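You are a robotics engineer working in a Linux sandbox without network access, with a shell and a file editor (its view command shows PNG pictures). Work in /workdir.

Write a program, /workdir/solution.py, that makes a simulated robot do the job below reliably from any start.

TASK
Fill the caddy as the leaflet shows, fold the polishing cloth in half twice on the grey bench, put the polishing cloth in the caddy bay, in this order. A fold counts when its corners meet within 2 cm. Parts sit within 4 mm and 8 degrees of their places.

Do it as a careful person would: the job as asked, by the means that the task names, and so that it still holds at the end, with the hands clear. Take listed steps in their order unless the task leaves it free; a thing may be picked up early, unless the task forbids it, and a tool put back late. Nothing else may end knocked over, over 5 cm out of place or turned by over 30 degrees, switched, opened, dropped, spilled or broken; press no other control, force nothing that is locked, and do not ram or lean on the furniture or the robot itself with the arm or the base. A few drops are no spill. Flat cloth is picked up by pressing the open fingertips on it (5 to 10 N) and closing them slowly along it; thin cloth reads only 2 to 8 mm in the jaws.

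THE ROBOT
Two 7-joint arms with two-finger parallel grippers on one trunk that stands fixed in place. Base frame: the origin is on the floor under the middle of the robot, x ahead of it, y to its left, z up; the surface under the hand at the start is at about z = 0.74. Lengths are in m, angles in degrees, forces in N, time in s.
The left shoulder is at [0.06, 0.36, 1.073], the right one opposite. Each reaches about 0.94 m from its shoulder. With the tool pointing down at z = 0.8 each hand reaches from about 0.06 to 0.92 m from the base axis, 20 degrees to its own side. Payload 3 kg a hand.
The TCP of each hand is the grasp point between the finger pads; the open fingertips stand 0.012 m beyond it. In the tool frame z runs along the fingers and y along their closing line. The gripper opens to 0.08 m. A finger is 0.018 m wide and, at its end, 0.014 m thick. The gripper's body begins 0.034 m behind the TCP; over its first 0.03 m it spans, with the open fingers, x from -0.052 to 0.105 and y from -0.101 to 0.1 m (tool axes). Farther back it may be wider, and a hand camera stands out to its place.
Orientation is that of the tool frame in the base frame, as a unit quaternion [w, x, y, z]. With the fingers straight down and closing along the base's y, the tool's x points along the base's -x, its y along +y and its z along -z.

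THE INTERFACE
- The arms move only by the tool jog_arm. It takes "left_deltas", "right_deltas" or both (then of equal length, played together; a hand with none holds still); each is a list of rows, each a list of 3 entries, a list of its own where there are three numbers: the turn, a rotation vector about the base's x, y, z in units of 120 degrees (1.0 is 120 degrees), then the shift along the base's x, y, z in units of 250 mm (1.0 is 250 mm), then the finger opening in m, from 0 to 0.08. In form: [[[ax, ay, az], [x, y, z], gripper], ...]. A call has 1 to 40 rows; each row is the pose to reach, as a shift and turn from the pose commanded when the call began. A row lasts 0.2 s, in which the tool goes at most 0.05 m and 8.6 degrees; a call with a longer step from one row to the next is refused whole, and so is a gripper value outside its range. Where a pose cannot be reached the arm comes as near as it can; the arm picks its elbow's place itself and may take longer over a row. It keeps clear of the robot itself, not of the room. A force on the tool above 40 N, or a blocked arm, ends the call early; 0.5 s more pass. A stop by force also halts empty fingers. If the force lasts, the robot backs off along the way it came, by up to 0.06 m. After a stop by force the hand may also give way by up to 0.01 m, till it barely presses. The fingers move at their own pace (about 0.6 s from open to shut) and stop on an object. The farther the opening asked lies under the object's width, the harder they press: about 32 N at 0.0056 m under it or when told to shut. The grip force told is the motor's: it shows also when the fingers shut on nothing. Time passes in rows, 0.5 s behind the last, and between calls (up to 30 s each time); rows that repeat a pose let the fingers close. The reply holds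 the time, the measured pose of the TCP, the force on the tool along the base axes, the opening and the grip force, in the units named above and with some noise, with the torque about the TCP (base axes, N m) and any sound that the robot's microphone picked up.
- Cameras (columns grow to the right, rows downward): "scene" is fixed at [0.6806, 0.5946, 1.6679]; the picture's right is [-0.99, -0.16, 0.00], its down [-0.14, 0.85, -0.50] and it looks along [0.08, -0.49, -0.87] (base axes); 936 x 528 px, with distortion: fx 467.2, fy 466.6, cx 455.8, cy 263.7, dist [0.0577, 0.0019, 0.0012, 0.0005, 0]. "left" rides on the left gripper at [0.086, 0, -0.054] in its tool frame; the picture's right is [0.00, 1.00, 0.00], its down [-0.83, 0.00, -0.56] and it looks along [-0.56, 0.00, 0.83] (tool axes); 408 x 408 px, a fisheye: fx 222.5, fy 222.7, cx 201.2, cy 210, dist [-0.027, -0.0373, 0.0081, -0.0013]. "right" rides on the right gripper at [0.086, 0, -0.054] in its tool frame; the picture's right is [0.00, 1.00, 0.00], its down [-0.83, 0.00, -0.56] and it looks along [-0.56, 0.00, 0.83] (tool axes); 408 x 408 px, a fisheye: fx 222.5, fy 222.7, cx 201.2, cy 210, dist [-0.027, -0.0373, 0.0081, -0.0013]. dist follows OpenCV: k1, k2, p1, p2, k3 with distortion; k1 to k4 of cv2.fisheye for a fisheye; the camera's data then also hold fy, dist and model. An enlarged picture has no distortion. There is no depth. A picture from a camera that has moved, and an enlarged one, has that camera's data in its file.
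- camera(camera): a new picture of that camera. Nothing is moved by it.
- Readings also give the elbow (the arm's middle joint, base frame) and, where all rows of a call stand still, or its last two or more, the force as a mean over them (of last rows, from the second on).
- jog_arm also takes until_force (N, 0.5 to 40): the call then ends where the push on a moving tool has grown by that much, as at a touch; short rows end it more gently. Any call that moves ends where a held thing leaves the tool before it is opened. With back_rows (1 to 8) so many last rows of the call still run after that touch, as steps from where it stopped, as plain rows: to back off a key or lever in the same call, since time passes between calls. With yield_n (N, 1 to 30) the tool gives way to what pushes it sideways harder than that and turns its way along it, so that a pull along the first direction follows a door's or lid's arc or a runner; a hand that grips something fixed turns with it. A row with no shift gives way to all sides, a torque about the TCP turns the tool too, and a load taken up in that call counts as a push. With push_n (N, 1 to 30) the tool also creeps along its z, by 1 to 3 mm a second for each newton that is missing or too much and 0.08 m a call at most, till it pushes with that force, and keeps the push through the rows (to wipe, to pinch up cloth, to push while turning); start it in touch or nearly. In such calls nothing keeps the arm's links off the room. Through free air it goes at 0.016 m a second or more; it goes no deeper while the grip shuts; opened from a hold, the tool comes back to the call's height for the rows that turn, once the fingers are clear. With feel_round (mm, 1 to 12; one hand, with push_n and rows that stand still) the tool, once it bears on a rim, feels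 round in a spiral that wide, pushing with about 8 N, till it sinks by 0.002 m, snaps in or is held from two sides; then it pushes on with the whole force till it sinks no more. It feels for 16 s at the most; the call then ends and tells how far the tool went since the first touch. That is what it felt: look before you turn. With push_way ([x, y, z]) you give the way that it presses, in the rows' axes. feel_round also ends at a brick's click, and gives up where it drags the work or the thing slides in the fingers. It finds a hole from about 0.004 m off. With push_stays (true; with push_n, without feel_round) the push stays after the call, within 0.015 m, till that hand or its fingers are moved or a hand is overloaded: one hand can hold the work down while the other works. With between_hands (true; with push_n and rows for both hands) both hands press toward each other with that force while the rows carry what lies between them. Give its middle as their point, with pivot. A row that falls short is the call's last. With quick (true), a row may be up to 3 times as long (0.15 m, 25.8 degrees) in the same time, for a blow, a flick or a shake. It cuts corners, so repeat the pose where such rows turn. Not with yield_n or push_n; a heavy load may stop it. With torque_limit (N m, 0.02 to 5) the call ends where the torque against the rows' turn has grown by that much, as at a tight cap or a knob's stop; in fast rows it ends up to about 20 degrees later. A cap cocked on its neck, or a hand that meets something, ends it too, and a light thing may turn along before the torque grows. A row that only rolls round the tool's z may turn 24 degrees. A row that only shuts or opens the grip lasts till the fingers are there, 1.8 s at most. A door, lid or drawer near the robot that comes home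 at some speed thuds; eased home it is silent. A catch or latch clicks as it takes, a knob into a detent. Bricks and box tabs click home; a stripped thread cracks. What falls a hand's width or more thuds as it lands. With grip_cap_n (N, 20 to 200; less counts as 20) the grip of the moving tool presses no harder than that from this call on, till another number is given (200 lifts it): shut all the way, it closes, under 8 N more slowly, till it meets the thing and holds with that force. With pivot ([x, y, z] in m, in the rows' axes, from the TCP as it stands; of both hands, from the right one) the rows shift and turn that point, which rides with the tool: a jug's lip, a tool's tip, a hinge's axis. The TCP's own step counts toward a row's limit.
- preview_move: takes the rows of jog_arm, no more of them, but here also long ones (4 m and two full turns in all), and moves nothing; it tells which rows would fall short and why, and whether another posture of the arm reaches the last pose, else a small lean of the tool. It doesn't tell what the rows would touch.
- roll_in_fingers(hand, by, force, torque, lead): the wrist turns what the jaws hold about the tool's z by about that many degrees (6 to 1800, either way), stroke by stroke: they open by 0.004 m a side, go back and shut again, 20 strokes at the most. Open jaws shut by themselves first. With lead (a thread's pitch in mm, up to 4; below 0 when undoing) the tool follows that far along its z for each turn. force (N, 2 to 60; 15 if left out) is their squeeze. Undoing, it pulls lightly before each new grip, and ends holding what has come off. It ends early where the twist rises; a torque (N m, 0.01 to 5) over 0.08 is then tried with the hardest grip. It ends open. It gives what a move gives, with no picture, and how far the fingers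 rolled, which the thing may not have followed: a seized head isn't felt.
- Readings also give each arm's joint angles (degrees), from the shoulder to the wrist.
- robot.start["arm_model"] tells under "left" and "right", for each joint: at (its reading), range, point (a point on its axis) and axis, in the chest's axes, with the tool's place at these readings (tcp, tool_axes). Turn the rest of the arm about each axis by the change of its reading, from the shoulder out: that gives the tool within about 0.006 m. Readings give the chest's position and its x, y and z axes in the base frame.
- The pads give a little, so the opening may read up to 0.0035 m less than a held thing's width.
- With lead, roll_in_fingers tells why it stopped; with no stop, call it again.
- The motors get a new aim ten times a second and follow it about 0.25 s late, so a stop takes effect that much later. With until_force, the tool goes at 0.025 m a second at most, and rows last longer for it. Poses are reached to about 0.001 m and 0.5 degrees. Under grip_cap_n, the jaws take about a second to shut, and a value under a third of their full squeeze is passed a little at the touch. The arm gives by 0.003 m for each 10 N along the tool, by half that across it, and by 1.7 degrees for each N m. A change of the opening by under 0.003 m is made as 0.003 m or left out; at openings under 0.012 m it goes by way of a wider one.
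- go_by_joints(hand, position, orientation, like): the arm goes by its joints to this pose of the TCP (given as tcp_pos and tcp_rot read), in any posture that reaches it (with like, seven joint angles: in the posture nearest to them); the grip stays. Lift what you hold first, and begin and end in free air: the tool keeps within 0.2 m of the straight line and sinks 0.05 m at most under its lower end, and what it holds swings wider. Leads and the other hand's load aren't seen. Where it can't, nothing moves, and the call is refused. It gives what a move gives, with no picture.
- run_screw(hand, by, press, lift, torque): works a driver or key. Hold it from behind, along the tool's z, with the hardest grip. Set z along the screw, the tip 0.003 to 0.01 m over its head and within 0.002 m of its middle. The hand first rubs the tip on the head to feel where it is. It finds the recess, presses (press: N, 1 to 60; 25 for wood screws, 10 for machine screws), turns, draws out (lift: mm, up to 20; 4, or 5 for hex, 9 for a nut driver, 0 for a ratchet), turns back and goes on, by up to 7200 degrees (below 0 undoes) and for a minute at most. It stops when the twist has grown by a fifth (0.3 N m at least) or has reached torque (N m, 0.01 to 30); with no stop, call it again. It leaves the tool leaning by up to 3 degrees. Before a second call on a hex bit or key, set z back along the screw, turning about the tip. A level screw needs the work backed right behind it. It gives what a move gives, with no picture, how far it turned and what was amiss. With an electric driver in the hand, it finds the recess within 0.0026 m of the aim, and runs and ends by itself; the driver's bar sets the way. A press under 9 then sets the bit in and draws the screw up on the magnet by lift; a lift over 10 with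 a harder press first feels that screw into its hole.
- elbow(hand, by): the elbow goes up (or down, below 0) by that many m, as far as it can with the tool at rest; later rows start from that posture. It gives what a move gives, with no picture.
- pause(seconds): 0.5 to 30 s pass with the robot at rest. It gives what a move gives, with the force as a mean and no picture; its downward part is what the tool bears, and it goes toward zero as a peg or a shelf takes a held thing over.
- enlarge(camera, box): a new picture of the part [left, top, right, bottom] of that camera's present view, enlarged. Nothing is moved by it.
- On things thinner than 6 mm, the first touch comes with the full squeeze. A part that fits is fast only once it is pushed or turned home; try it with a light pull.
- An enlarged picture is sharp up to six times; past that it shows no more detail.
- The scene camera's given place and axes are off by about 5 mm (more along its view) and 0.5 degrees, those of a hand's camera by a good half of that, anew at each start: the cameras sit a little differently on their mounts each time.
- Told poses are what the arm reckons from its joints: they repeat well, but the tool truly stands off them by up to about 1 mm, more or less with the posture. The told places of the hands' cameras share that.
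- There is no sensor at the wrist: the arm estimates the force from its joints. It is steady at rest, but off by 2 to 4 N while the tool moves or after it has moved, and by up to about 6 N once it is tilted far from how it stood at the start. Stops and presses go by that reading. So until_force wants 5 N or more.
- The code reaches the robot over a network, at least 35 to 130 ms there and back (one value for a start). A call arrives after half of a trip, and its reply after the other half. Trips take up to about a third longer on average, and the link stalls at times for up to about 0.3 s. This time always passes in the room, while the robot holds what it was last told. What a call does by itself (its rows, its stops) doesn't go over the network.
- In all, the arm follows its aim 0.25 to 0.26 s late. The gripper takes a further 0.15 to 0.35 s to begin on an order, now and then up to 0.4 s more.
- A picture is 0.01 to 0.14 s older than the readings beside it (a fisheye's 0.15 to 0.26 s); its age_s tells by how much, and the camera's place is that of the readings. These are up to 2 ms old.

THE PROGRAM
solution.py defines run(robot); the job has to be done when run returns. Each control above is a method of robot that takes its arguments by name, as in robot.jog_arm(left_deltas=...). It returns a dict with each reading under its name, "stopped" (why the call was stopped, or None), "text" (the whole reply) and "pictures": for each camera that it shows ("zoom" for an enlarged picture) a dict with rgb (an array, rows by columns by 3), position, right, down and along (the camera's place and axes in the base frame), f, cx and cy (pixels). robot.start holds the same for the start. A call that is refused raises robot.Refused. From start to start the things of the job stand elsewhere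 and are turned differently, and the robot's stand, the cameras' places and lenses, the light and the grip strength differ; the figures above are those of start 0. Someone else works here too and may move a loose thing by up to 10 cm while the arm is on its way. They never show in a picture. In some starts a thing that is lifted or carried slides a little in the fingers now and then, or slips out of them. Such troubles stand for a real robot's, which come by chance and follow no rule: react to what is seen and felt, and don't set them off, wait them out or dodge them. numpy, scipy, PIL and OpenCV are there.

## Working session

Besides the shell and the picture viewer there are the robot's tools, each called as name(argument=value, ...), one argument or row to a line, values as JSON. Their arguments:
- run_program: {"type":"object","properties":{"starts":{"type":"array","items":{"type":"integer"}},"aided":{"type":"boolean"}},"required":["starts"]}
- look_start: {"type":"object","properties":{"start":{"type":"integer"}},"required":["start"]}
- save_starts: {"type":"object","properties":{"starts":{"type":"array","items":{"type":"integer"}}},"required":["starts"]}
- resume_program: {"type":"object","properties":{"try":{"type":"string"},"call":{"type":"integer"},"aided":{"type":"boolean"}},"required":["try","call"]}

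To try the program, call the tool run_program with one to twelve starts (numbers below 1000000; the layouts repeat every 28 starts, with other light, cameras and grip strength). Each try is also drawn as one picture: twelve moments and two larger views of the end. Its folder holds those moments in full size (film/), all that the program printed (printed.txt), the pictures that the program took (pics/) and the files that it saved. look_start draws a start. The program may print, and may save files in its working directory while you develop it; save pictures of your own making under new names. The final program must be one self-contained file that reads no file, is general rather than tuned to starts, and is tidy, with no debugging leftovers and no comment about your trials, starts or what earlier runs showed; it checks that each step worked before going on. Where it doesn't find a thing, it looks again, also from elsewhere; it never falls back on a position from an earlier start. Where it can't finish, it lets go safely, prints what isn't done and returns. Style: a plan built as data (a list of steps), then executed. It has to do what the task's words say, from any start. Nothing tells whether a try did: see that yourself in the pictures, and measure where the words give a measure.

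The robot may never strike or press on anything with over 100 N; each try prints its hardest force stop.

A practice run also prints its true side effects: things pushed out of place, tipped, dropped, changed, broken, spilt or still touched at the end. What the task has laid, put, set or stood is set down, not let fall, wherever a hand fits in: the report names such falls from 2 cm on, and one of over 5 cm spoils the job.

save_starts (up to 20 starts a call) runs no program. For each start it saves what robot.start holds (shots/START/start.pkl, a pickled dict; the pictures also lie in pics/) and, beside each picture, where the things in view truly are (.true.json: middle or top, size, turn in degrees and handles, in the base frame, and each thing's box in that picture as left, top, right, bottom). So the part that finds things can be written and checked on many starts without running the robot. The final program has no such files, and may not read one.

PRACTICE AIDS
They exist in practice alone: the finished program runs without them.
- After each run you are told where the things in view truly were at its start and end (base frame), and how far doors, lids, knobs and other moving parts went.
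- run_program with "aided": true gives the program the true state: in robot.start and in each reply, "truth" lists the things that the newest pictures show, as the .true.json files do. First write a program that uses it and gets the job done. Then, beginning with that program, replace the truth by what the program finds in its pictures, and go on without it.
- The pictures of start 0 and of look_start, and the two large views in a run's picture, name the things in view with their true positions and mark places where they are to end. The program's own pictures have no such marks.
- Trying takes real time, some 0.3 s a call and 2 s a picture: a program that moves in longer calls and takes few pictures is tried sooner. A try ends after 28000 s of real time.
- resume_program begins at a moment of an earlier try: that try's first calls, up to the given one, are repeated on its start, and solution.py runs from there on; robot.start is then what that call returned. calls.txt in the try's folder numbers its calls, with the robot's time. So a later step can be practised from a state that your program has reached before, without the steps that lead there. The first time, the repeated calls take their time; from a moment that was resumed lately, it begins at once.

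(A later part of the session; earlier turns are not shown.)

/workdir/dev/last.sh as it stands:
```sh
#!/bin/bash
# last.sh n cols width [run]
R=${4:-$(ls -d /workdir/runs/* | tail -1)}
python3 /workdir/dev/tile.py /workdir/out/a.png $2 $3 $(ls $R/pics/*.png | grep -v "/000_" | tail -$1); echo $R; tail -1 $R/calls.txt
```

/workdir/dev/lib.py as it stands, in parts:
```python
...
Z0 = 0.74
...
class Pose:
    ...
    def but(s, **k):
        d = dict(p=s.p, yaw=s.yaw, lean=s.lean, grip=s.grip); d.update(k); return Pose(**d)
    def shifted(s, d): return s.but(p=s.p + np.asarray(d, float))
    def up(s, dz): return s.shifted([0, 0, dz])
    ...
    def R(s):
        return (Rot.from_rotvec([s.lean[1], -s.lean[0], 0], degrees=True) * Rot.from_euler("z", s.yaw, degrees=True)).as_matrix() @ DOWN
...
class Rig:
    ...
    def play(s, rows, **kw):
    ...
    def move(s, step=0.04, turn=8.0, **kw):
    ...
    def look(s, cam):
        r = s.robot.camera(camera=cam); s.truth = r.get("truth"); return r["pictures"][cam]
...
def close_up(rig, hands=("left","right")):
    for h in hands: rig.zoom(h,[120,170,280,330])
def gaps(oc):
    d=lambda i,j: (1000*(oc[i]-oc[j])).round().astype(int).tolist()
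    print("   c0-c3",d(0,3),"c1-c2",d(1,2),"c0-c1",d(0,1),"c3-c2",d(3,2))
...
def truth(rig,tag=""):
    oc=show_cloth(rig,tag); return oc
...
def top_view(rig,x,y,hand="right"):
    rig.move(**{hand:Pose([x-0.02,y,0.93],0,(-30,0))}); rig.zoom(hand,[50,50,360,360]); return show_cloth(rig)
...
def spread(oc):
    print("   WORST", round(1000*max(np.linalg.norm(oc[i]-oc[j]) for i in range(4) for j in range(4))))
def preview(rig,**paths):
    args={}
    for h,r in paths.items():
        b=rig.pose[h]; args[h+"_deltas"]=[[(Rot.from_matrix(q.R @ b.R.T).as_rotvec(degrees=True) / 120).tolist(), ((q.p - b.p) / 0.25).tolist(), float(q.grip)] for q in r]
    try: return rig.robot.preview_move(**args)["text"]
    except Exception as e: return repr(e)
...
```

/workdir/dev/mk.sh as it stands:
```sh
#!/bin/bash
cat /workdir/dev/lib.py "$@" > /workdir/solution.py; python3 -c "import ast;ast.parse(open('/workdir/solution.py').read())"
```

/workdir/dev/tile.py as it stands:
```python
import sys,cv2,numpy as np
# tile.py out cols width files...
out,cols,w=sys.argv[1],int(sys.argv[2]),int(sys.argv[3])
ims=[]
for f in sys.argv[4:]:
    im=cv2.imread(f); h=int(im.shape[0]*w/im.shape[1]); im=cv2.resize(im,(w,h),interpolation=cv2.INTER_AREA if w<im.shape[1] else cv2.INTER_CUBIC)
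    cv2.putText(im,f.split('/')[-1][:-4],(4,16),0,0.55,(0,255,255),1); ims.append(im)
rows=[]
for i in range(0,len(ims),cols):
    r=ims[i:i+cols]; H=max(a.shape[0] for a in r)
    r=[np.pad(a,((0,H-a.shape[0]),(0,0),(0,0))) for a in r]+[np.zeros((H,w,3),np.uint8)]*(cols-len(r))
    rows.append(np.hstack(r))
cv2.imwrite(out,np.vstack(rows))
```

View /workdir/out/a.png

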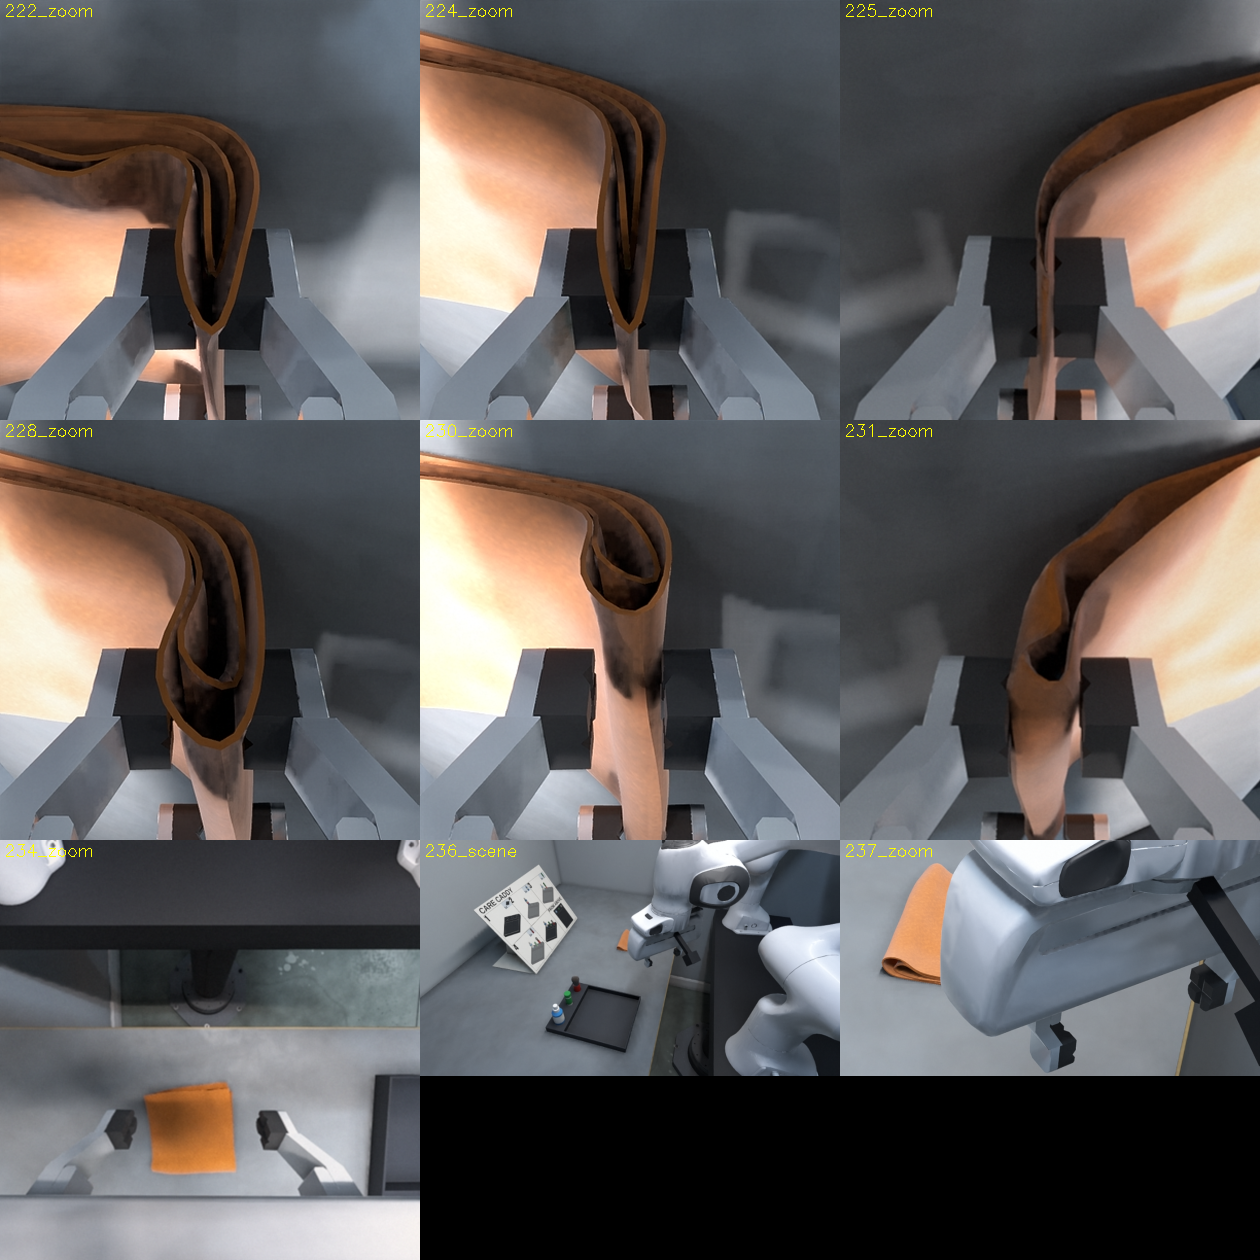

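```bash
cd /workdir; for r in 024 025 026 029 030; do echo == $r; cut -c1-250 runs/${r}_start17/printed.txt; done; cat dev/e21.py dev/e24.py
```

```text
== 024
 CLOTH [[397, 96, 744], [395, -198, 743], [397, -196, 741], [399, 99, 741]] top 0.751 open 0.52 sides [294.   3. 295.   5.] diag [292. 297.]
  t=272.9 real 7.2 rows 15  l [0.4657, -0.0496, 0.7585] F[1.9, -1.0, -0.6] w0.05 g0.0  
  t=274.4 real 6.2 rows 5 {'push_n': 7, 'grip_cap_n': 200} l [0.4659, -0.05, 0.7541] F[-1.6, -1.0, 5.6] w0.05 g0.2  
  t=278.6 real 21.9 rows 10 {'push_n': 7} l [0.4664, -0.0508, 0.755] F[2.1, -1.2, 6.6] w0.006 g12.3  
 CLOTH [[397, 72, 744], [400, -186, 743], [401, -185, 741], [399, 80, 741]] top 0.776 open 0.43 sides [258.   2. 265.   9.] diag [257. 266.]
   c0-c3 [-2, -8, 3] c1-c2 [-1, -1, 2] c0-c1 [-3, 258, 1] c3-c2 [-2, 265, 0]
  t=281.1 real 12.4 rows 8  l [0.4643, -0.0496, 0.9024] F[-0.6, -0.5, -1.3] w0.0035 g6.5  
 CLOTH [[427, -9, 768], [411, -55, 751], [414, -54, 746], [420, -43, 748]] top 0.906 open 0.08 sides [52.  6. 13. 40.] diag [52. 15.]
   c0-c3 [7, 34, 20] c1-c2 [-3, -1, 5] c0-c1 [16, 46, 17] c3-c2 [6, 11, 2]
  t=285.1 real 20.5 rows 16  l [0.3064, -0.0489, 0.7816] F[1.5, 0.1, -0.6] w0.0035 g6.7  
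 CLOTH [[340, -46, 659], [299, 14, 633], [301, 11, 627], [313, 6, 629]] top 0.784 open 0.08 sides [77.  7. 13. 66.] diag [76. 17.]
   c0-c3 [27, -52, 30] c1-c2 [-2, 3, 6] c0-c1 [41, -60, 26] c3-c2 [12, -5, 2]
  t=288.8 real 22.7 rows 15  l [0.5267, -0.049, 0.7684] F[1.6, 0.9, -0.6] w0.0035 g7.2  
 CLOTH [[416, -41, 741], [400, 33, 746], [390, 25, 743], [389, 20, 742]] top 0.772 open 0.24 sides [76. 13.  5. 67.] diag [71. 17.]
   c0-c3 [27, -61, -1] c1-c2 [10, 8, 3] c0-c1 [16, -74, -5] c3-c2 [-1, -5, -1]
  t=290.0 real 6.1 rows 1  l [0.5273, -0.0484, 0.7681] F[1.9, 0.2, -0.7] w0.0135 g0.1  
  t=291.2 real 5.5 rows 3  l [0.5518, -0.0481, 0.7764] F[3.6, -1.7, 1.2] w0.0135 g0.0  
  t=294.7 real 5.0 rows 14  l [0.4374, -0.0486, 0.8665] F[1.9, 0.6, 0.3] w0.08 g0.0  
 CLOTH [[416, -41, 741], [401, 32, 746], [390, 25, 743], [389, 20, 742]] top 0.772 open 0.25 sides [75. 13.  5. 67.] diag [71. 17.]
   c0-c3 [27, -61, -1] c1-c2 [11, 7, 3] c0-c1 [15, -73, -5] c3-c2 [-1, -5, -1]
   WORST 75
  t=297.7 real 3.4 rows 12  l [0.3484, 0.3011, 0.9957] F[2.7, -2.5, 0.0] w0.08 g0.0 | r [0.4201, -0.4199, 0.9502] F[0.8, 1.2, -0.8] w0.08 g0.1  
== 025
 CLOTH [[397, 96, 744], [395, -198, 743], [397, -196, 741], [399, 99, 741]] top 0.751 open 0.52 sides [294.   3. 295.   5.] diag [292. 297.]
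  t=272.3 real 6.5 rows 15  l [0.4665, -0.0504, 0.7576] F[2.9, -1.4, -1.7] w0.08 g0.0  
  t=273.6 real 6.2 rows 4 {'push_n': 5} l [0.4673, -0.0504, 0.754] F[0.8, 0.2, 6.2] w0.08 g0.0  
  t=277.2 real 21.2 rows 15 {'push_n': 5} l [0.5174, -0.0497, 0.7541] F[1.4, -0.3, 3.7] w0.08 g0.2  
 CLOTH [[662, 24, 744], [368, 20, 743], [369, 18, 741], [665, 23, 741]] top 0.752 open 0.52 sides [294.   3. 296.   4.] diag [293. 297.]
   c0-c3 [-3, 1, 3] c1-c2 [-1, 2, 2] c0-c1 [294, 4, 1] c3-c2 [296, 5, 0]
  t=281.2 real 6.3 rows 17  l [0.4982, -0.0494, 0.9279] F[1.1, -0.6, -0.6] w0.08 g0.0  
 CLOTH [[662, 24, 744], [368, 20, 743], [369, 18, 741], [665, 23, 741]] top 0.752 open 0.52 sides [294.   3. 296.   4.] diag [293. 297.]
   c0-c3 [-3, 1, 3] c1-c2 [-1, 2, 2] c0-c1 [294, 4, 1] c3-c2 [296, 5, 0]
  t=284.8 real 3.7 rows 15  l [0.5179, 0.06, 0.8479] F[1.7, 0.3, 0.6] w0.05 g0.0 | r [0.5181, -0.1599, 0.849] F[1.5, -0.4, -0.7] w0.05 g0.1  
0.105 0 every row is in reach
0.105 5 every row is in reach
0.105 10 every row is in reach
0.105 15 every row is in reach
0.105 20 every row is in reach
0.115 0 every row is in reach
0.115 5 every row is in reach
0.115 10 every row is in reach
0.115 15 every row is in reach
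0.115 20 every row is in reach
== 026
 CLOTH [[662, 24, 744], [368, 20, 743], [369, 18, 741], [665, 23, 741]] top 0.752 open 0.52 sides [294.   3. 296.   4.] diag [293. 297.]
  t=286.6 real 2.5 rows 5  l [0.5167, 0.0036, 0.8057] F[2.0, 0.8, 1.5] w0.05 g0.0 | r [0.5157, -0.1041, 0.8065] F[0.3, 0.5, -0.9] w0.05 g0.1  
  t=287.8 real 2.6 rows 3  l [0.5165, 0.0034, 0.7593] F[1.6, -1.0, 1.4] w0.05 g0.0 | r [0.516, -0.1049, 0.7605] F[1.4, -0.3, -2.7] w0.05 g0.1  
  t=289.4 real 6.8 rows 5 {'push_n': 7, 'grip_cap_n': 200} l [0.5169, 0.0019, 0.7558] F[1.6, 0.0, 7.3] w0.05 g0.1 | r [0.5164, -0.1027, 0.7556] F[-1.1, -0.2, 6.3] w0.05 g0.3  
  t=298.0 real 32.0 rows 10 {'push_n': 7} l [0.5168, 0.0014, 0.7558] F[2.2, 1.8, 6.9] w0.0053 g2.6 | r [0.5165, -0.1023, 0.7556] F[0.1, 0.7, 6.8] w0.008 g3.1  
 CLOTH [[642, 27, 744], [389, 21, 744], [389, 20, 741], [648, 24, 741]] top 0.762 open 0.45 sides [253.   3. 259.   7.] diag [253. 259.]
   c0-c3 [-6, 3, 3] c1-c2 [0, 1, 3] c0-c1 [253, 6, 0] c3-c2 [259, 4, 0]
  t=299.8 real 6.6 rows 3  l [0.5153, 0.0041, 0.7973] F[3.2, -1.6, 0.4] w0.0025 g23.1 | r [0.5157, -0.1054, 0.796] F[0.0, 0.7, -2.2] w0.0037 g22.6  
 CLOTH [[634, 21, 745], [395, 21, 744], [392, 19, 741], [642, 17, 741]] top 0.799 open 0.42 sides [239.   5. 250.  10.] diag [242. 247.]
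   c0-c3 [-8, 4, 4] c1-c2 [3, 2, 3] c0-c1 [239, 0, 1] c3-c2 [250, -2, 0]
  t=301.5 real 7.8 rows 5  l [0.5156, 0.0041, 0.8972] F[-0.4, -3.1, 1.2] w0.0025 g22.8 | r [0.5155, -0.1057, 0.896] F[-0.1, 2.0, -2.5] w0.0037 g23.0  
 CLOTH [[523, 20, 751], [499, 22, 754], [483, -10, 741], [547, -6, 741]] top 0.899 open 0.09 sides [24. 38. 64. 37.] diag [51. 57.]
   c0-c3 [-24, 26, 10] c1-c2 [16, 32, 13] c0-c1 [24, -2, -3] c3-c2 [64, 4, 0]
  t=305.5 real 24.5 rows 11  l [0.3073, 0.0042, 0.7825] F[0.8, -0.9, -0.3] w0.0025 g22.9 | r [0.3072, -0.1059, 0.7813] F[-0.2, 0.5, -2.2] w0.0037 g23.4  
 CLOTH [[314, 20, 636], [293, 23, 640], [316, -54, 590], [329, -50, 596]] top 0.784 open 0.09 sides [22. 95. 15. 82.] diag [87. 93.]
   c0-c3 [-15, 70, 40] c1-c2 [-23, 77, 50] c0-c1 [21, -3, -4] c3-c2 [13, 4, 6]
  t=309.2 real 26.2 rows 15  l [0.527, 0.0046, 0.7727] F[2.3, -1.3, -0.8] w0.0025 g23.4 | r [0.5272, -0.1054, 0.7712] F[0.5, 0.2, -1.8] w0.0037 g23.2  
 CLOTH [[394, 22, 741], [391, 18, 743], [348, -57, 744], [351, -59, 742]] top 0.774 open 0.28 sides [ 5. 86.  4. 92.] diag [91. 87.]
   c0-c3 [43, 81, -1] c1-c2 [43, 75, -1] c0-c1 [3, 4, -2] c3-c2 [3, -2, -2]
  t=310.6 real 5.4 rows 1  l [0.5269, 0.0045, 0.7726] F[2.3, -0.1, -0.8] w0.0145 g0.1 | r [0.5274, -0.1058, 0.7711] F[1.7, -0.2, -1.3] w0.0138 g0.2  
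  t=311.8 real 4.9 rows 3  l [0.5516, 0.0045, 0.7806] F[1.1, 0.7, 0.8] w0.0145 g0.1 | r [0.5522, -0.1062, 0.7795] F[1.8, 0.9, 0.0] w0.0138 g0.1  
  t=314.6 real 3.3 rows 11  l [0.4378, 0.0516, 0.8967] F[2.9, -1.6, 1.3] w0.08 g0.0 | r [0.4196, -0.4208, 0.9457] F[0.6, 2.0, -2.1] w0.08 g0.1  
  t=317.2 real 3.0 rows 10  l [0.4369, -0.0492, 0.8675] F[1.4, 0.5, 0.0] w0.08 g0.0  
 CLOTH [[395, 22, 741], [392, 18, 743], [349, -57, 744], [351, -59, 742]] top 0.761 open 0.31 sides [ 5. 86.  3. 92.] diag [91. 87.]
   c0-c3 [44, 81, -1] c1-c2 [43, 75, -1] c0-c1 [3, 4, -2] c3-c2 [2, -2, -2]
   WORST 92
== 029
  t=287.8 real 0.9 rows 1  l [0.5156, 0.0035, 0.7855] F[1.5, -1.7, 0.1] w0.056 g0.0 | r [0.5157, -0.105, 0.7761] F[1.1, 1.1, -0.9] w0.056 g0.1  
  t=288.6 real 1.1 rows 1  r [0.5161, -0.1049, 0.7602] F[0.0, 1.1, -1.1] w0.056 g0.1  
  t=290.2 real 4.2 rows 5 {'push_n': 7} r [0.5166, -0.1042, 0.7554] F[-1.0, -0.1, 7.1] w0.056 g0.2  
  t=298.5 real 27.6 rows 7 {'push_n': 7} r [0.5163, -0.1036, 0.7558] F[0.9, -0.9, 6.9] w0.0035 g5.1  
  t=299.7 real 4.0 rows 3  r [0.5163, -0.1036, 0.7559] F[0.8, -0.9, 2.7] w0.0035 g4.6  
 CLOTH [[663, 3, 745], [379, -2, 744], [378, -2, 742], [666, 1, 741]] top 0.766 open 0.46 sides [284.   2. 288.   5.] diag [285. 287.]
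   c0-c3 [-3, 2, 4] c1-c2 [1, 0, 2] c0-c1 [284, 5, 1] c3-c2 [288, 3, -1]
  t=300.8 real 2.5 rows 2  r [0.5155, -0.1045, 0.7647] F[0.0, 0.3, -1.3] w0.0035 g4.3  
 CLOTH [[662, 3, 745], [379, -2, 745], [378, -3, 742], [666, 1, 741]] top 0.771 open 0.46 sides [283.   3. 288.   6.] diag [284. 287.]
   c0-c3 [-4, 2, 4] c1-c2 [1, 1, 3] c0-c1 [283, 5, 0] c3-c2 [288, 4, -1]
  t=302.4 real 3.1 rows 2  l [0.5158, 0.0038, 0.7597] F[-0.5, 0.1, 1.2] w0.04 g0.1  
  t=304.0 real 3.3 rows 5 {'push_n': 7} l [0.5163, 0.0024, 0.7559] F[-1.0, 1.2, 7.2] w0.04 g0.0  
  t=311.0 real 15.5 rows 5 {'push_n': 7} l [0.5164, 0.0018, 0.7559] F[-0.8, -0.1, 7.0] w0.0085 g2.6  
  t=312.6 real 4.3 rows 3  l [0.5163, 0.0015, 0.7561] F[-0.1, 0.5, 4.6] w0.0032 g15.7  
 CLOTH [[647, 17, 745], [401, 19, 745], [398, 19, 741], [653, 15, 741]] top 0.77 open 0.44 sides [246.   5. 255.   7.] diag [249. 252.]
   c0-c3 [-6, 2, 4] c1-c2 [3, 0, 4] c0-c1 [246, -2, 0] c3-c2 [255, -4, 0]
  t=314.0 real 4.2 rows 3  l [0.5151, 0.0039, 0.7968] F[2.5, -1.7, -0.3] w0.0032 g15.6 | r [0.5162, -0.1048, 0.7966] F[0.6, 1.7, -1.9] w0.0035 g4.7  
 CLOTH [[637, 16, 744], [418, 24, 744], [416, 24, 742], [644, 14, 741]] top 0.803 open 0.4 sides [219.   3. 228.   8.] diag [221. 226.]
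   c0-c3 [-7, 2, 3] c1-c2 [2, 0, 2] c0-c1 [219, -8, 0] c3-c2 [228, -10, -1]
  t=315.9 real 7.5 rows 5  l [0.5149, 0.0038, 0.8969] F[0.7, -0.4, -0.7] w0.0032 g15.2 | r [0.5152, -0.1043, 0.8964] F[1.1, 0.8, -1.9] w0.0035 g4.4  
 CLOTH [[531, 19, 764], [511, 25, 776], [512, 23, 763], [536, 8, 741]] top 0.902 open 0.09 sides [24. 13. 36. 26.] diag [19. 46.]
   c0-c3 [-5, 11, 23] c1-c2 [-1, 2, 13] c0-c1 [20, -6, -12] c3-c2 [24, -15, -22]
== 030
  t=287.8 real 1.0 rows 1  l [0.516, -0.0001, 0.7758] F[3.6, -1.2, 1.0] w0.078 g0.0 | r [0.5162, -0.1013, 0.7762] F[1.1, 0.6, -1.0] w0.078 g0.1  
  t=288.6 real 1.4 rows 1  l [0.5153, -0.0002, 0.7595] F[1.5, -1.6, 1.0] w0.078 g0.2 | r [0.5164, -0.1011, 0.7607] F[-0.5, 0.3, -1.3] w0.078 g0.0  
  t=290.2 real 5.9 rows 5 {'push_n': 7} l [0.5164, -0.0022, 0.7559] F[1.7, 0.8, 7.4] w0.078 g0.1 | r [0.5169, -0.0996, 0.7556] F[-0.6, -1.0, 7.5] w0.078 g0.8  
  t=300.3 real 37.1 rows 12 {'push_n': 7} l [0.5164, -0.0023, 0.7561] F[0.4, -0.4, 7.1] w0.0112 g21.2 | r [0.5167, -0.0996, 0.7557] F[0.6, 1.1, 5.5] w0.007 g2.9  
  t=302.2 real 8.9 rows 3  l [0.5158, -0.0018, 0.7574] F[2.8, -0.7, 3.5] w0.0043 g23.3 | r [0.5166, -0.0996, 0.756] F[0.4, 1.3, 1.6] w0.0032 g23.5  
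 CLOTH [[637, 18, 745], [401, 21, 744], [402, 19, 741], [644, 16, 741]] top 0.773 open 0.41 sides [236.   4. 242.   8.] diag [235. 243.]
   c0-c3 [-7, 2, 4] c1-c2 [-1, 2, 3] c0-c1 [236, -3, 1] c3-c2 [242, -3, 0]
  t=303.5 real 5.4 rows 3  l [0.5154, -0.0005, 0.7971] F[1.4, -3.6, 0.5] w0.004 g22.9 | r [0.5154, -0.1005, 0.7968] F[-0.2, 3.5, -2.4] w0.0032 g22.9  
 CLOTH [[623, 18, 745], [417, 23, 743], [417, 22, 741], [633, 15, 741]] top 0.812 open 0.37 sides [206.   2. 216.  11.] diag [206. 216.]
   c0-c3 [-10, 3, 4] c1-c2 [0, 1, 2] c0-c1 [206, -5, 2] c3-c2 [216, -7, 0]
  t=305.2 real 7.4 rows 5  l [0.5152, 0.0004, 0.8861] F[2.0, -4.5, -0.1] w0.004 g22.6 | r [0.5151, -0.1006, 0.886] F[-0.1, 4.4, -1.5] w0.0032 g22.7  
 CLOTH [[534, 22, 759], [501, 17, 756], [507, 14, 752], [528, 17, 746]] top 0.902 open 0.08 sides [34.  8. 22. 15.] diag [29. 29.]
   c0-c3 [6, 5, 13] c1-c2 [-6, 3, 4] c0-c1 [33, 5, 3] c3-c2 [21, 3, -6]

def run(robot):
    rig = Rig(robot); rig.truth = robot.start["truth"]; front=0.338
    oc=truth(rig); x=oc[:,0].mean(); y=oc[:,1].mean()-0.072; w=0.108; sp=10
    P=duo(x,y,Z0+0.016,w,sp,grip=0.05)
    rig.move(**{h:p.up(0.05) for h,p in P.items()},step=0.015); rig.look("scene")
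    pinch3(rig,P); close_up(rig); gaps(truth(rig))
    rig.move(**duo(x,y,0.80,w,sp),step=0.015); close_up(rig); gaps(truth(rig))
    def go(pts,**k):
        P=[duo(p[0],y,p[1],w,sp,p[2] if len(p)>2 else 0) for p in pts]; rig.move(left=[p["left"] for p in P],right=[p["right"] for p in P],**k)
    go([(x,0.90)],step=0.02); close_up(rig); gaps(truth(rig))
    go([(front-0.03,0.90),(front-0.03,0.785)],step=0.03); gaps(truth(rig))
    go([(front,0.77),(front+0.07,0.767),(front+0.16,0.767),(front+0.19,0.775,-25)],step=0.02); close_up(rig); gaps(truth(rig))
    rig.move(**{h:rig.pose[h].but(grip=0.014) for h in SHOULDER})
    rig.move(**{h:rig.pose[h].shifted([0.025,0,0.008]) for h in SHOULDER},step=0.01)
    rig.move(right=[rig.pose["right"].up(0.06),Pose([0.42,-0.42,0.95],45)],left=[rig.pose["left"].up(0.06),Pose([front+0.1,y+0.1,0.9],-45)])
    rig.move(left=Pose([front+0.1,y,0.87],0,(-30,0))); rig.zoom("left",[70,50,330,310]); oc=truth(rig); gaps(oc); spread(oc)

def run(robot):
    rig = Rig(robot); rig.truth = robot.start["truth"]; front=0.338
    x=0.516; y=-0.0505; w=0.108; sp=10
    P=duo(x,y,Z0+0.016,w,sp,grip=0.056)
    rig.move(left=P["left"].up(0.03),right=P["right"].up(0.02))
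    pinch4(rig,dict(right=P["right"])); close_up(rig); gaps(truth(rig))
    rig.move(right=P["right"].but(grip=0).up(0.012),step=0.01); close_up(rig); gaps(truth(rig))
    pinch4(rig,dict(left=P["left"].but(grip=0.04))); close_up(rig); gaps(truth(rig))
    rig.move(**duo(x,y,0.80,w,sp),step=0.015); close_up(rig); gaps(truth(rig))
    def go(pts,**k):
        P=[duo(p[0],y,p[1],w,sp,p[2] if len(p)>2 else 0) for p in pts]; rig.move(left=[p["left"] for p in P],right=[p["right"] for p in P],**k)
    go([(x,0.90)],step=0.02); close_up(rig); gaps(truth(rig))
```

```bash
cd /workdir; cat > dev/e27.py <<'EOF'

def run(robot):
    rig = Rig(robot); rig.truth = robot.start["truth"]; front=0.338
    oc=truth(rig); y=oc[:,1].mean()-0.072; x=oc[:,0].mean(); near=oc[[1,2],0].mean()
    L=Pose([x-0.05,y,Z0+0.018],-90,grip=0.08)
    rig.move(left=[L.up(0.05),L]); rig.play({"left":[L]*4},push_n=5)
    rig.move(left=rig.pose["left"].shifted([front-0.028-near,0,0]),step=0.015,push_n=5); gaps(truth(rig))
    G=Pose([front-0.014,y,0.752],-90,(60,0),0.08)
    A=G.shifted(-G.R[:,2]*0.05)
    rig.move(left=[rig.pose["left"].up(0.10),Pose([front-0.05,y,0.86],-90,(50,0)),A,G],step=0.03); close_up(rig,["left"]); gaps(truth(rig))
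    G=G.but(grip=0); rig.move(left=G,grip_cap_n=40); close_up(rig,["left"]); gaps(truth(rig))
    def P(x,h,l): return Pose([front+x,y,Z0+h],-90,(l,0),0)
    rig.move(left=[P(0.01,0.06,45),P(0.07,0.115,15),P(0.12,0.135,-5)],step=0.02); rig.look("left"); gaps(truth(rig))
    rig.move(left=[P(0.17,0.11,-25),P(0.22,0.06,-35)],step=0.02); rig.look("left"); gaps(truth(rig))
    rig.move(left=[P(0.247,0.028,-25)],step=0.015); rig.look("left"); gaps(truth(rig))
    rig.move(left=rig.pose["left"].but(grip=0.016)); close_up(rig,["left"]); gaps(truth(rig))
    rig.move(left=[rig.pose["left"].shifted([0.015,0,0.02]),rig.pose["left"].shifted([0.02,0,0.05])],step=0.01); rig.look("left"); gaps(truth(rig))
    oc=top_view(rig,front+0.17,y,"left"); gaps(oc); spread(oc)
EOF
dev/mk.sh dev/e27.py; sed -n 150,165p runs/025_start17/calls.txt
```

```text
150 265.8 s enlarge
151 268.3 s jog_arm
152 268.4 s camera
153 268.5 s enlarge
154 272.3 s jog_arm
155 273.6 s jog_arm
156 277.2 s jog_arm
157 281.2 s jog_arm
158 281.2 s enlarge
159 284.8 s jog_arm
160 284.9 s preview_move
161 285.0 s preview_move
162 285.1 s preview_move
163 285.1 s preview_move
164 285.2 s preview_move
165 285.3 s preview_move
```

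resume_program(
  try="025_start17",
  call=158,
  aided=true,
)

```text
start 17: the program ran to its end; ended at 306 s after 19 calls; force stops 0; side effects: none; picture: runs/032_start17/film.png
truly, at the start (base frame, m): care caddy middle [0.539, 0.36, 0.752], turned -89.0 degrees; pocket spray middle [0.538, -0.225, 0.789], turned -90.0 degrees; swab tube middle [0.63, -0.202, 0.776], turned -96.0 degrees; dusting brush middle [0.442, -0.206, 0.781], turned -87.0 degrees; polishing cloth middle [0.541, 0.036, 0.755], its own corners [[0.573, 0.102, 0.746], [0.51, 0.059, 0.741], [0.499, -0.083, 0.741], [0.645, 0.063, 0.741]], 25% lying open; grey bench top [0.738, 0.125, 0.74], turned -90.0 degrees; caddy bay top [0.511, 0.359, 0.744], turned -89.0 degrees
truly, at the end (base frame, m): care caddy middle [0.537, 0.359, 0.752], turned -89.0 degrees; pocket spray middle [0.633, 0.427, 0.793], turned 57.0 degrees; swab tube middle [0.635, 0.356, 0.78], turned 35.0 degrees; dusting brush middle [0.636, 0.293, 0.785], turned 50.0 degrees; polishing cloth middle [0.459, -0.047, 0.742], its own corners [[0.604, 0.023, 0.744], [0.309, 0.02, 0.74], [0.312, 0.018, 0.735], [0.607, 0.021, 0.741]], 52% lying open; grey bench top [0.738, 0.125, 0.74], turned -90.0 degrees; caddy bay top [0.509, 0.359, 0.744], turned -89.0 degrees
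degrees)"]
 CLOTH [[604, 23, 744], [309, 20, 740], [312, 18, 735], [607, 21, 741]] top 0.75 open 0.52 sides [295.   6. 295.   5.] diag [292. 298.]
   c0-c3 [-3, 2, 3] c1-c2 [-3, 2, 5] c0-c1 [295, 3, 4] c3-c2 [295, 3, 6]
   OFF left [-0.0414  0.0007  0.0368]
  t=293.2 real 1.5 rows 2 {'grip_cap_n': 40} l [0.2826, -0.05, 0.7888] F[3.2, -0.2, 1.3] w0.0 g18.2  ["left hand out of reach, approached as far as the arm can: row 1 (row 1: the arm would meet the robot's body; short by 0.027 m and 1.0 degrees)"]
 CLOTH [[604, 23, 744], [309, 20, 740], [312, 18, 735], [607, 21, 741]] top 0.75 open 0.52 sides [295.   6. 295.   5.] diag [292. 298.]
   c0-c3 [-3, 2, 3] c1-c2 [-3, 2, 5] c0-c1 [295, 3, 4] c3-c2 [295, 3, 6]
  t=296.4 real 2.9 rows 12  l [0.4589, -0.0506, 0.8752] F[2.1, -2.4, -0.2] w0.0 g18.6  
 CLOTH [[604, 23, 744], [309, 20, 740], [312, 18, 735], [607, 21, 741]] top 0.75 open 0.52 sides [295.   6. 295.   5.] diag [292. 298.]
   c0-c3 [-3, 2, 3] c1-c2 [-3, 2, 5] c0-c1 [295, 3, 4] c3-c2 [295, 3, 6]
  t=298.4 real 1.9 rows 7  l [0.5588, -0.0509, 0.8008] F[3.6, 0.3, 2.5] w0.0 g18.6  
 CLOTH [[604, 23, 744], [309, 20, 740], [312, 18, 735], [607, 21, 741]] top 0.75 open 0.52 sides [295.   6. 295.   5.] diag [292. 298.]
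   c0-c3 [-3, 2, 3] c1-c2 [-3, 2, 5] c0-c1 [295, 3, 4] c3-c2 [295, 3, 6]
  t=299.7 real 1.2 rows 3  l [0.5856, -0.051, 0.7688] F[2.3, 1.4, 0.1] w0.0 g18.0  
 CLOTH [[604, 23, 744], [309, 20, 740], [312, 18, 735], [607, 21, 741]] top 0.75 open 0.52 sides [295.   6. 295.   5.] diag [292. 298.]
   c0-c3 [-3, 2, 3] c1-c2 [-3, 2, 5] c0-c1 [295, 3, 4] c3-c2 [295, 3, 6]
  t=300.9 real 1.6 rows 1  l [0.5854, -0.0511, 0.769] F[0.6, 0.2, 1.2] w0.016 g0.1  
 CLOTH [[604, 23, 744], [309, 20, 740], [312, 18, 735], [607, 21, 741]] top 0.75 open 0.52 sides [295.   6. 295.   5.] diag [292. 298.]
   c0-c3 [-3, 2, 3] c1-c2 [-3, 2, 5] c0-c1 [295, 3, 4] c3-c2 [295, 3, 6]
  t=303.0 real 2.2 rows 7  l [0.6051, -0.0506, 0.8186] F[0.8, 0.2, -1.1] w0.016 g0.1  
 CLOTH [[604, 23, 744], [309, 20, 740], [312, 18, 735], [607, 21, 741]] top 0.75 open 0.52 sides [295.   6. 295.   5.] diag [292. 298.]
   c0-c3 [-3, 2, 3] c1-c2 [-3, 2, 5] c0-c1 [295, 3, 4] c3-c2 [295, 3, 6]
  t=306.0 real 2.5 rows 12  l [0.4889, -0.0503, 0.9303] F[2.2, -0.1, 0.6] w0.0798 g0.1  
 CLOTH [[604, 23, 744], [309, 20, 740], [312, 18, 735], [607, 21, 741]] top 0.75 open 0.52 sides [295.   6. 295.   5.] diag [292. 298.]
   c0-c3 [-3, 2, 3] c1-c2 [-3, 2, 5] c0-c1 [295, 3, 4] c3-c2 [295, 3, 6]
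   WORST 298
```

```bash
cd /workdir; dev/last.sh 8 4 360; cat $(ls -d runs/* | tail -1)/printed.txt | cut -c1-220
```

```text
/workdir/runs/032_start17
177 306.1 s enlarge
 CLOTH [[662, 24, 744], [368, 20, 743], [369, 18, 741], [665, 23, 741]] top 0.752 open 0.52 sides [294.   3. 296.   4.] diag [293. 297.]
  t=285.4 real 4.7 rows 18  l [0.4665, -0.0512, 0.7578] F[2.5, -0.9, 1.3] w0.08 g0.0  
  t=286.8 real 4.9 rows 4 {'push_n': 5} l [0.4661, -0.0511, 0.7543] F[1.2, -0.2, 4.3] w0.08 g0.2  
  t=288.2 real 5.8 rows 4 {'push_n': 5} l [0.4074, -0.0516, 0.7542] F[3.4, -0.9, 4.1] w0.08 g0.2  
 CLOTH [[605, 23, 744], [309, 19, 740], [313, 17, 736], [608, 21, 741]] top 0.75 open 0.51 sides [296.   6. 295.   5.] diag [292. 299.]
   c0-c3 [-3, 2, 3] c1-c2 [-4, 2, 4] c0-c1 [296, 4, 4] c3-c2 [295, 4, 5]
   OFF left [-0.0414  0.0004  0.0387]
  t=291.8 real 7.6 rows 16  l [0.2826, -0.0503, 0.7907] F[2.5, 0.4, 0.5] w0.08 g0.1  ["left hand out of reach, approached as far as the arm can: row 14 (row 14: the arm would meet the robot's body; short by 0.015 m and 2
 CLOTH [[604, 23, 744], [309, 20, 740], [312, 18, 735], [607, 21, 741]] top 0.75 open 0.52 sides [295.   6. 295.   5.] diag [292. 298.]
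   c0-c3 [-3, 2, 3] c1-c2 [-3, 2, 5] c0-c1 [295, 3, 4] c3-c2 [295, 3, 6]
   OFF left [-0.0414  0.0007  0.0368]
  t=293.2 real 1.5 rows 2 {'grip_cap_n': 40} l [0.2826, -0.05, 0.7888] F[3.2, -0.2, 1.3] w0.0 g18.2  ["left hand out of reach, approached as far as the arm can: row 1 (row 1: the arm would meet the robot's body; short by
 CLOTH [[604, 23, 744], [309, 20, 740], [312, 18, 735], [607, 21, 741]] top 0.75 open 0.52 sides [295.   6. 295.   5.] diag [292. 298.]
   c0-c3 [-3, 2, 3] c1-c2 [-3, 2, 5] c0-c1 [295, 3, 4] c3-c2 [295, 3, 6]
  t=296.4 real 2.9 rows 12  l [0.4589, -0.0506, 0.8752] F[2.1, -2.4, -0.2] w0.0 g18.6  
 CLOTH [[604, 23, 744], [309, 20, 740], [312, 18, 735], [607, 21, 741]] top 0.75 open 0.52 sides [295.   6. 295.   5.] diag [292. 298.]
   c0-c3 [-3, 2, 3] c1-c2 [-3, 2, 5] c0-c1 [295, 3, 4] c3-c2 [295, 3, 6]
  t=298.4 real 1.9 rows 7  l [0.5588, -0.0509, 0.8008] F[3.6, 0.3, 2.5] w0.0 g18.6  
 CLOTH [[604, 23, 744], [309, 20, 740], [312, 18, 735], [607, 21, 741]] top 0.75 open 0.52 sides [295.   6. 295.   5.] diag [292. 298.]
   c0-c3 [-3, 2, 3] c1-c2 [-3, 2, 5] c0-c1 [295, 3, 4] c3-c2 [295, 3, 6]
  t=299.7 real 1.2 rows 3  l [0.5856, -0.051, 0.7688] F[2.3, 1.4, 0.1] w0.0 g18.0  
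 CLOTH [[604, 23, 744], [309, 20, 740], [312, 18, 735], [607, 21, 741]] top 0.75 open 0.52 sides [295.   6. 295.   5.] diag [292. 298.]
   c0-c3 [-3, 2, 3] c1-c2 [-3, 2, 5] c0-c1 [295, 3, 4] c3-c2 [295, 3, 6]
  t=300.9 real 1.6 rows 1  l [0.5854, -0.0511, 0.769] F[0.6, 0.2, 1.2] w0.016 g0.1  
 CLOTH [[604, 23, 744], [309, 20, 740], [312, 18, 735], [607, 21, 741]] top 0.75 open 0.52 sides [295.   6. 295.   5.] diag [292. 298.]
   c0-c3 [-3, 2, 3] c1-c2 [-3, 2, 5] c0-c1 [295, 3, 4] c3-c2 [295, 3, 6]
  t=303.0 real 2.2 rows 7  l [0.6051, -0.0506, 0.8186] F[0.8, 0.2, -1.1] w0.016 g0.1  
 CLOTH [[604, 23, 744], [309, 20, 740], [312, 18, 735], [607, 21, 741]] top 0.75 open 0.52 sides [295.   6. 295.   5.] diag [292. 298.]
   c0-c3 [-3, 2, 3] c1-c2 [-3, 2, 5] c0-c1 [295, 3, 4] c3-c2 [295, 3, 6]
  t=306.0 real 2.5 rows 12  l [0.4889, -0.0503, 0.9303] F[2.2, -0.1, 0.6] w0.0798 g0.1  
 CLOTH [[604, 23, 744], [309, 20, 740], [312, 18, 735], [607, 21, 741]] top 0.75 open 0.52 sides [295.   6. 295.   5.] diag [292. 298.]
   c0-c3 [-3, 2, 3] c1-c2 [-3, 2, 5] c0-c1 [295, 3, 4] c3-c2 [295, 3, 6]
   WORST 298
```

View /workdir/out/a.png

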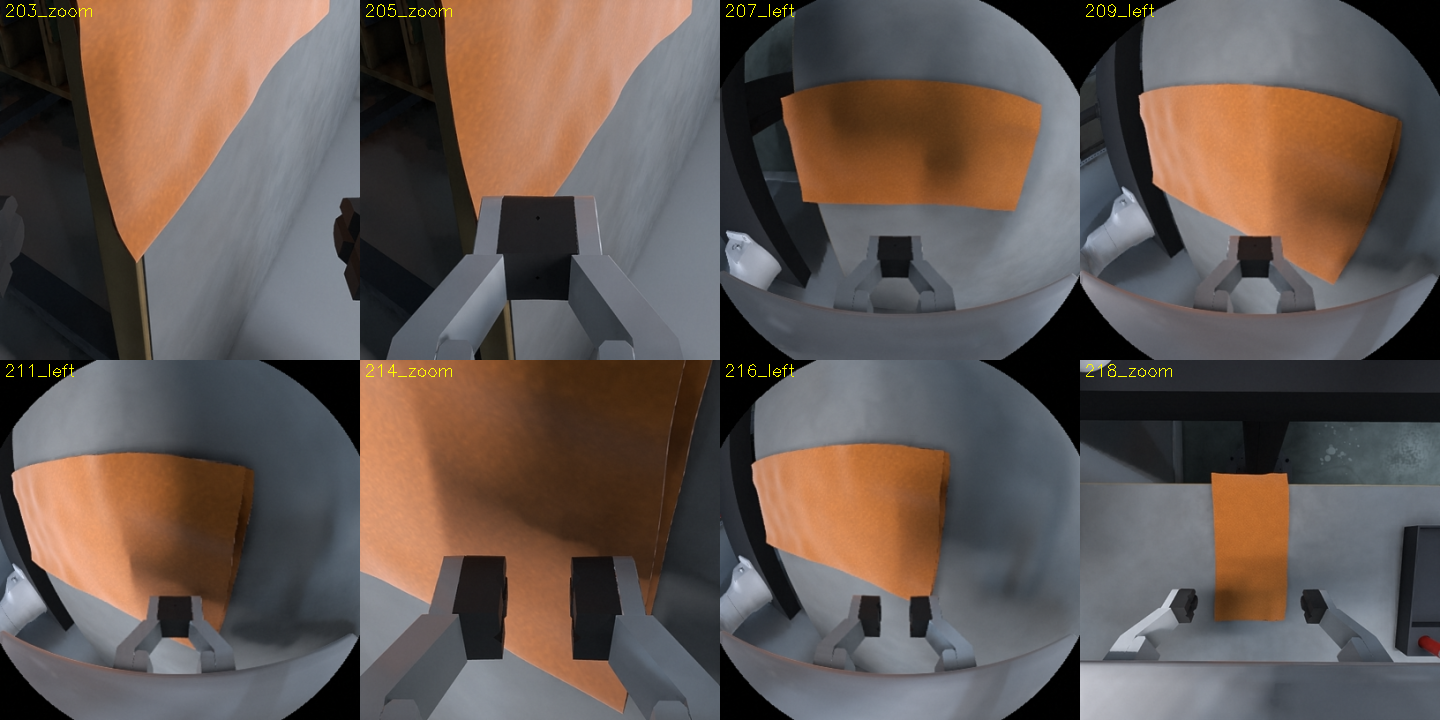

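```bash
cd /workdir; cat > dev/e28.py <<'EOF'

def run(robot):
    rig = Rig(robot); rig.verbose=False
    for hand,yaw,ys in (("left",-90,(-0.1,0.0,0.1,0.2)),("left",90,(-0.1,0.0,0.1)),("right",90,(-0.1,-0.2))):
        if hand=="right": rig.move(left=Pose([0.45,0.4,0.95],0))
        rig.move(**{hand:Pose([0.45,ys[0],0.88],yaw)})
        for x in (0.274,0.324,0.374):
            for y in ys:
                out=[]
                for a in (30,40,50,60):
                    G=Pose([x,y,0.752],yaw,(a,0),0.08); A=G.shifted(-G.R[:,2]*0.04)
                    t=preview(rig,**{hand:[A.up(0.06),A,G]}).replace("\n"," ")
                    out.append("ok" if t.startswith("every") else "NO"+("*" if "another posture" in t.lower() and "no other" not in t.lower() else ""))
                    if x==0.324 and a==60 and y==ys[0]: print(t)
                print(hand,yaw,x,y,out)
EOF
dev/mk.sh dev/e28.py; sed -n 158,165p runs/032_start17/calls.txt
```

```text
158 281.2 s enlarge
159 285.4 s jog_arm
160 286.8 s jog_arm
161 288.2 s jog_arm
162 291.8 s jog_arm
163 291.9 s enlarge
164 293.2 s jog_arm
165 293.2 s enlarge
```

resume_program(
  try="025_start17",
  call=158,
)

```text
start 17: the program ran to its end; ended at 306 s after 113 calls; force stops 0; side effects: none; picture: runs/033_start17/film.png
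truly, at the start (base frame, m): care caddy middle [0.539, 0.36, 0.752], turned -89.0 degrees; pocket spray middle [0.538, -0.225, 0.789], turned -90.0 degrees; swab tube middle [0.63, -0.202, 0.776], turned -96.0 degrees; dusting brush middle [0.442, -0.206, 0.781], turned -87.0 degrees; polishing cloth middle [0.541, 0.036, 0.755], its own corners [[0.573, 0.102, 0.746], [0.51, 0.059, 0.741], [0.499, -0.083, 0.741], [0.645, 0.063, 0.741]], 25% lying open; grey bench top [0.738, 0.125, 0.74], turned -90.0 degrees; caddy bay top [0.511, 0.359, 0.744], turned -89.0 degrees
truly, at the end (base frame, m): care caddy middle [0.537, 0.359, 0.752], turned -89.0 degrees; pocket spray middle [0.633, 0.427, 0.793], turned 57.0 degrees; swab tube middle [0.635, 0.356, 0.78], turned 35.0 degrees; dusting brush middle [0.636, 0.293, 0.785], turned 50.0 degrees; polishing cloth middle [0.518, -0.046, 0.742], its own corners [[0.662, 0.024, 0.744], [0.368, 0.02, 0.743], [0.369, 0.018, 0.741], [0.665, 0.023, 0.741]], 52% lying open; grey bench top [0.738, 0.125, 0.74], turned -90.0 degrees; caddy bay top [0.509, 0.359, 0.744], turned -89.0 degrees
left -90 0.274 -0.1 ['ok', 'NO', 'NO', 'NO']
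left -90 0.274 0.0 ['ok', 'NO', 'NO', 'NO']
left -90 0.274 0.1 ['ok', 'NO', 'NO', 'NO']
left -90 0.274 0.2 ['NO*', 'NO', 'NO', 'NO']
left hand would fall short: row 2, 3 (row 2: the arm would meet the robot's body; short by 0.017 m and 0.0 degrees; another posture of the arm reaches the last pose)
left -90 0.324 -0.1 ['ok', 'ok', 'ok', 'NO*']
left -90 0.324 0.0 ['ok', 'ok', 'ok', 'NO*']
left -90 0.324 0.1 ['ok', 'ok', 'ok', 'NO*']
left -90 0.324 0.2 ['ok', 'ok', 'NO*', 'NO*']
left -90 0.374 -0.1 ['ok', 'ok', 'ok', 'ok']
left -90 0.374 0.0 ['ok', 'ok', 'ok', 'ok']
left -90 0.374 0.1 ['ok', 'ok', 'ok', 'ok']
left -90 0.374 0.2 ['ok', 'ok', 'ok', 'ok']
left 90 0.274 -0.1 ['NO*', 'NO', 'NO', 'NO']
left 90 0.274 0.0 ['NO*', 'NO', 'NO', 'NO']
left 90 0.274 0.1 ['ok', 'NO', 'NO', 'NO']
left hand would fall short: row 1, 2, 3 (row 1: the arm would meet the robot's body; short by 0.076 m and 27.0 degrees; another posture of the arm reaches the last pose)
left 90 0.324 -0.1 ['NO*', 'NO*', 'NO*', 'NO*']
left 90 0.324 0.0 ['ok', 'NO*', 'NO*', 'NO*']
left 90 0.324 0.1 ['ok', 'ok', 'ok', 'NO*']
left 90 0.374 -0.1 ['ok', 'NO*', 'NO*', 'NO*']
left 90 0.374 0.0 ['ok', 'ok', 'NO*', 'NO*']
left 90 0.374 0.1 ['ok', 'ok', 'NO*', 'NO*']
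right 90 0.274 -0.1 ['ok', 'NO', 'NO', 'NO']
right 90 0.274 -0.2 ['NO*', 'NO', 'NO', 'NO']
right hand would fall short: row 2, 3 (row 2: the arm would meet the robot's body; short by 0.017 m and 0.0 degrees; another posture of the arm reaches the last pose)
right 90 0.324 -0.1 ['ok', 'ok', 'ok', 'NO*']
right 90 0.324 -0.2 ['ok', 'ok', 'NO*', 'NO*']
right 90 0.374 -0.1 ['ok', 'ok', 'ok', 'ok']
right 90 0.374 -0.2 ['ok', 'ok', 'ok', 'ok']
```

```bash
cd /workdir; cat $(ls -d runs/* | tail -1)/printed.txt | cut -c1-620
```

```text
left -90 0.274 -0.1 ['ok', 'NO', 'NO', 'NO']
left -90 0.274 0.0 ['ok', 'NO', 'NO', 'NO']
left -90 0.274 0.1 ['ok', 'NO', 'NO', 'NO']
left -90 0.274 0.2 ['NO*', 'NO', 'NO', 'NO']
left hand would fall short: row 2, 3 (row 2: the arm would meet the robot's body; short by 0.017 m and 0.0 degrees; another posture of the arm reaches the last pose)
left -90 0.324 -0.1 ['ok', 'ok', 'ok', 'NO*']
left -90 0.324 0.0 ['ok', 'ok', 'ok', 'NO*']
left -90 0.324 0.1 ['ok', 'ok', 'ok', 'NO*']
left -90 0.324 0.2 ['ok', 'ok', 'NO*', 'NO*']
left -90 0.374 -0.1 ['ok', 'ok', 'ok', 'ok']
left -90 0.374 0.0 ['ok', 'ok', 'ok', 'ok']
left -90 0.374 0.1 ['ok', 'ok', 'ok', 'ok']
left -90 0.374 0.2 ['ok', 'ok', 'ok', 'ok']
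left 90 0.274 -0.1 ['NO*', 'NO', 'NO', 'NO']
left 90 0.274 0.0 ['NO*', 'NO', 'NO', 'NO']
left 90 0.274 0.1 ['ok', 'NO', 'NO', 'NO']
left hand would fall short: row 1, 2, 3 (row 1: the arm would meet the robot's body; short by 0.076 m and 27.0 degrees; another posture of the arm reaches the last pose)
left 90 0.324 -0.1 ['NO*', 'NO*', 'NO*', 'NO*']
left 90 0.324 0.0 ['ok', 'NO*', 'NO*', 'NO*']
left 90 0.324 0.1 ['ok', 'ok', 'ok', 'NO*']
left 90 0.374 -0.1 ['ok', 'NO*', 'NO*', 'NO*']
left 90 0.374 0.0 ['ok', 'ok', 'NO*', 'NO*']
left 90 0.374 0.1 ['ok', 'ok', 'NO*', 'NO*']
right 90 0.274 -0.1 ['ok', 'NO', 'NO', 'NO']
right 90 0.274 -0.2 ['NO*', 'NO', 'NO', 'NO']
right hand would fall short: row 2, 3 (row 2: the arm would meet the robot's body; short by 0.017 m and 0.0 degrees; another posture of the arm reaches the last pose)
right 90 0.324 -0.1 ['ok', 'ok', 'ok', 'NO*']
right 90 0.324 -0.2 ['ok', 'ok', 'NO*', 'NO*']
right 90 0.374 -0.1 ['ok', 'ok', 'ok', 'ok']
right 90 0.374 -0.2 ['ok', 'ok', 'ok', 'ok']
```

```bash
cd /workdir; cat >> dev/lib.py <<'EOF'
def scoop(rig, hand, front, y, a, yaw=-90, g0=0.056, draw=0.008):
    G=Pose([0,y,0],yaw,(a,0),g0); d=G.R[:,2]
    G=G.but(p=np.array([front-0.005,y,Z0+0.004])-0.012*d)
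    rig.move(**{hand:[G.up(0.07).shifted([-0.012,0,0]),G.shifted([-0.012,0,0]).shifted(d*draw),G.shifted(d*draw)]},step=0.03)
    rig.move(**{hand:G.shifted(d*draw).but(grip=0.03)})
    rig.move(**{hand:G.but(grip=0.024)})
    rig.move(**{hand:G.but(grip=0.0)},grip_cap_n=40)
EOF
cat > dev/e27.py <<'EOF'

def run(robot):
    rig = Rig(robot); rig.truth = robot.start["truth"]; front=0.338
    oc=truth(rig); y=-0.051
    rig.move(left=[rig.pose["left"].up(0.08)])
    scoop(rig,"left",front,y,35); close_up(rig,["left"]); gaps(truth(rig))
    def P(x,h,l): return Pose([front+x,y,Z0+h],-90,(l,0),0)
    rig.move(left=[P(0.01,0.06,35),P(0.07,0.115,15),P(0.12,0.135,-5)],step=0.02); rig.look("left"); gaps(truth(rig))
    rig.move(left=[P(0.17,0.11,-25),P(0.22,0.06,-35)],step=0.02); rig.look("left"); gaps(truth(rig))
    rig.move(left=[P(0.247,0.028,-25)],step=0.015); rig.look("left"); gaps(truth(rig))
    rig.move(left=rig.pose["left"].but(grip=0.016)); close_up(rig,["left"]); gaps(truth(rig))
    rig.move(left=[rig.pose["left"].shifted([0.015,0,0.02]),rig.pose["left"].shifted([0.02,0,0.05])],step=0.01); rig.look("left"); gaps(truth(rig))
    oc=top_view(rig,front+0.17,y,"left"); gaps(oc); spread(oc)
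EOF
dev/mk.sh dev/e27.py
```

```text
(no output)
```

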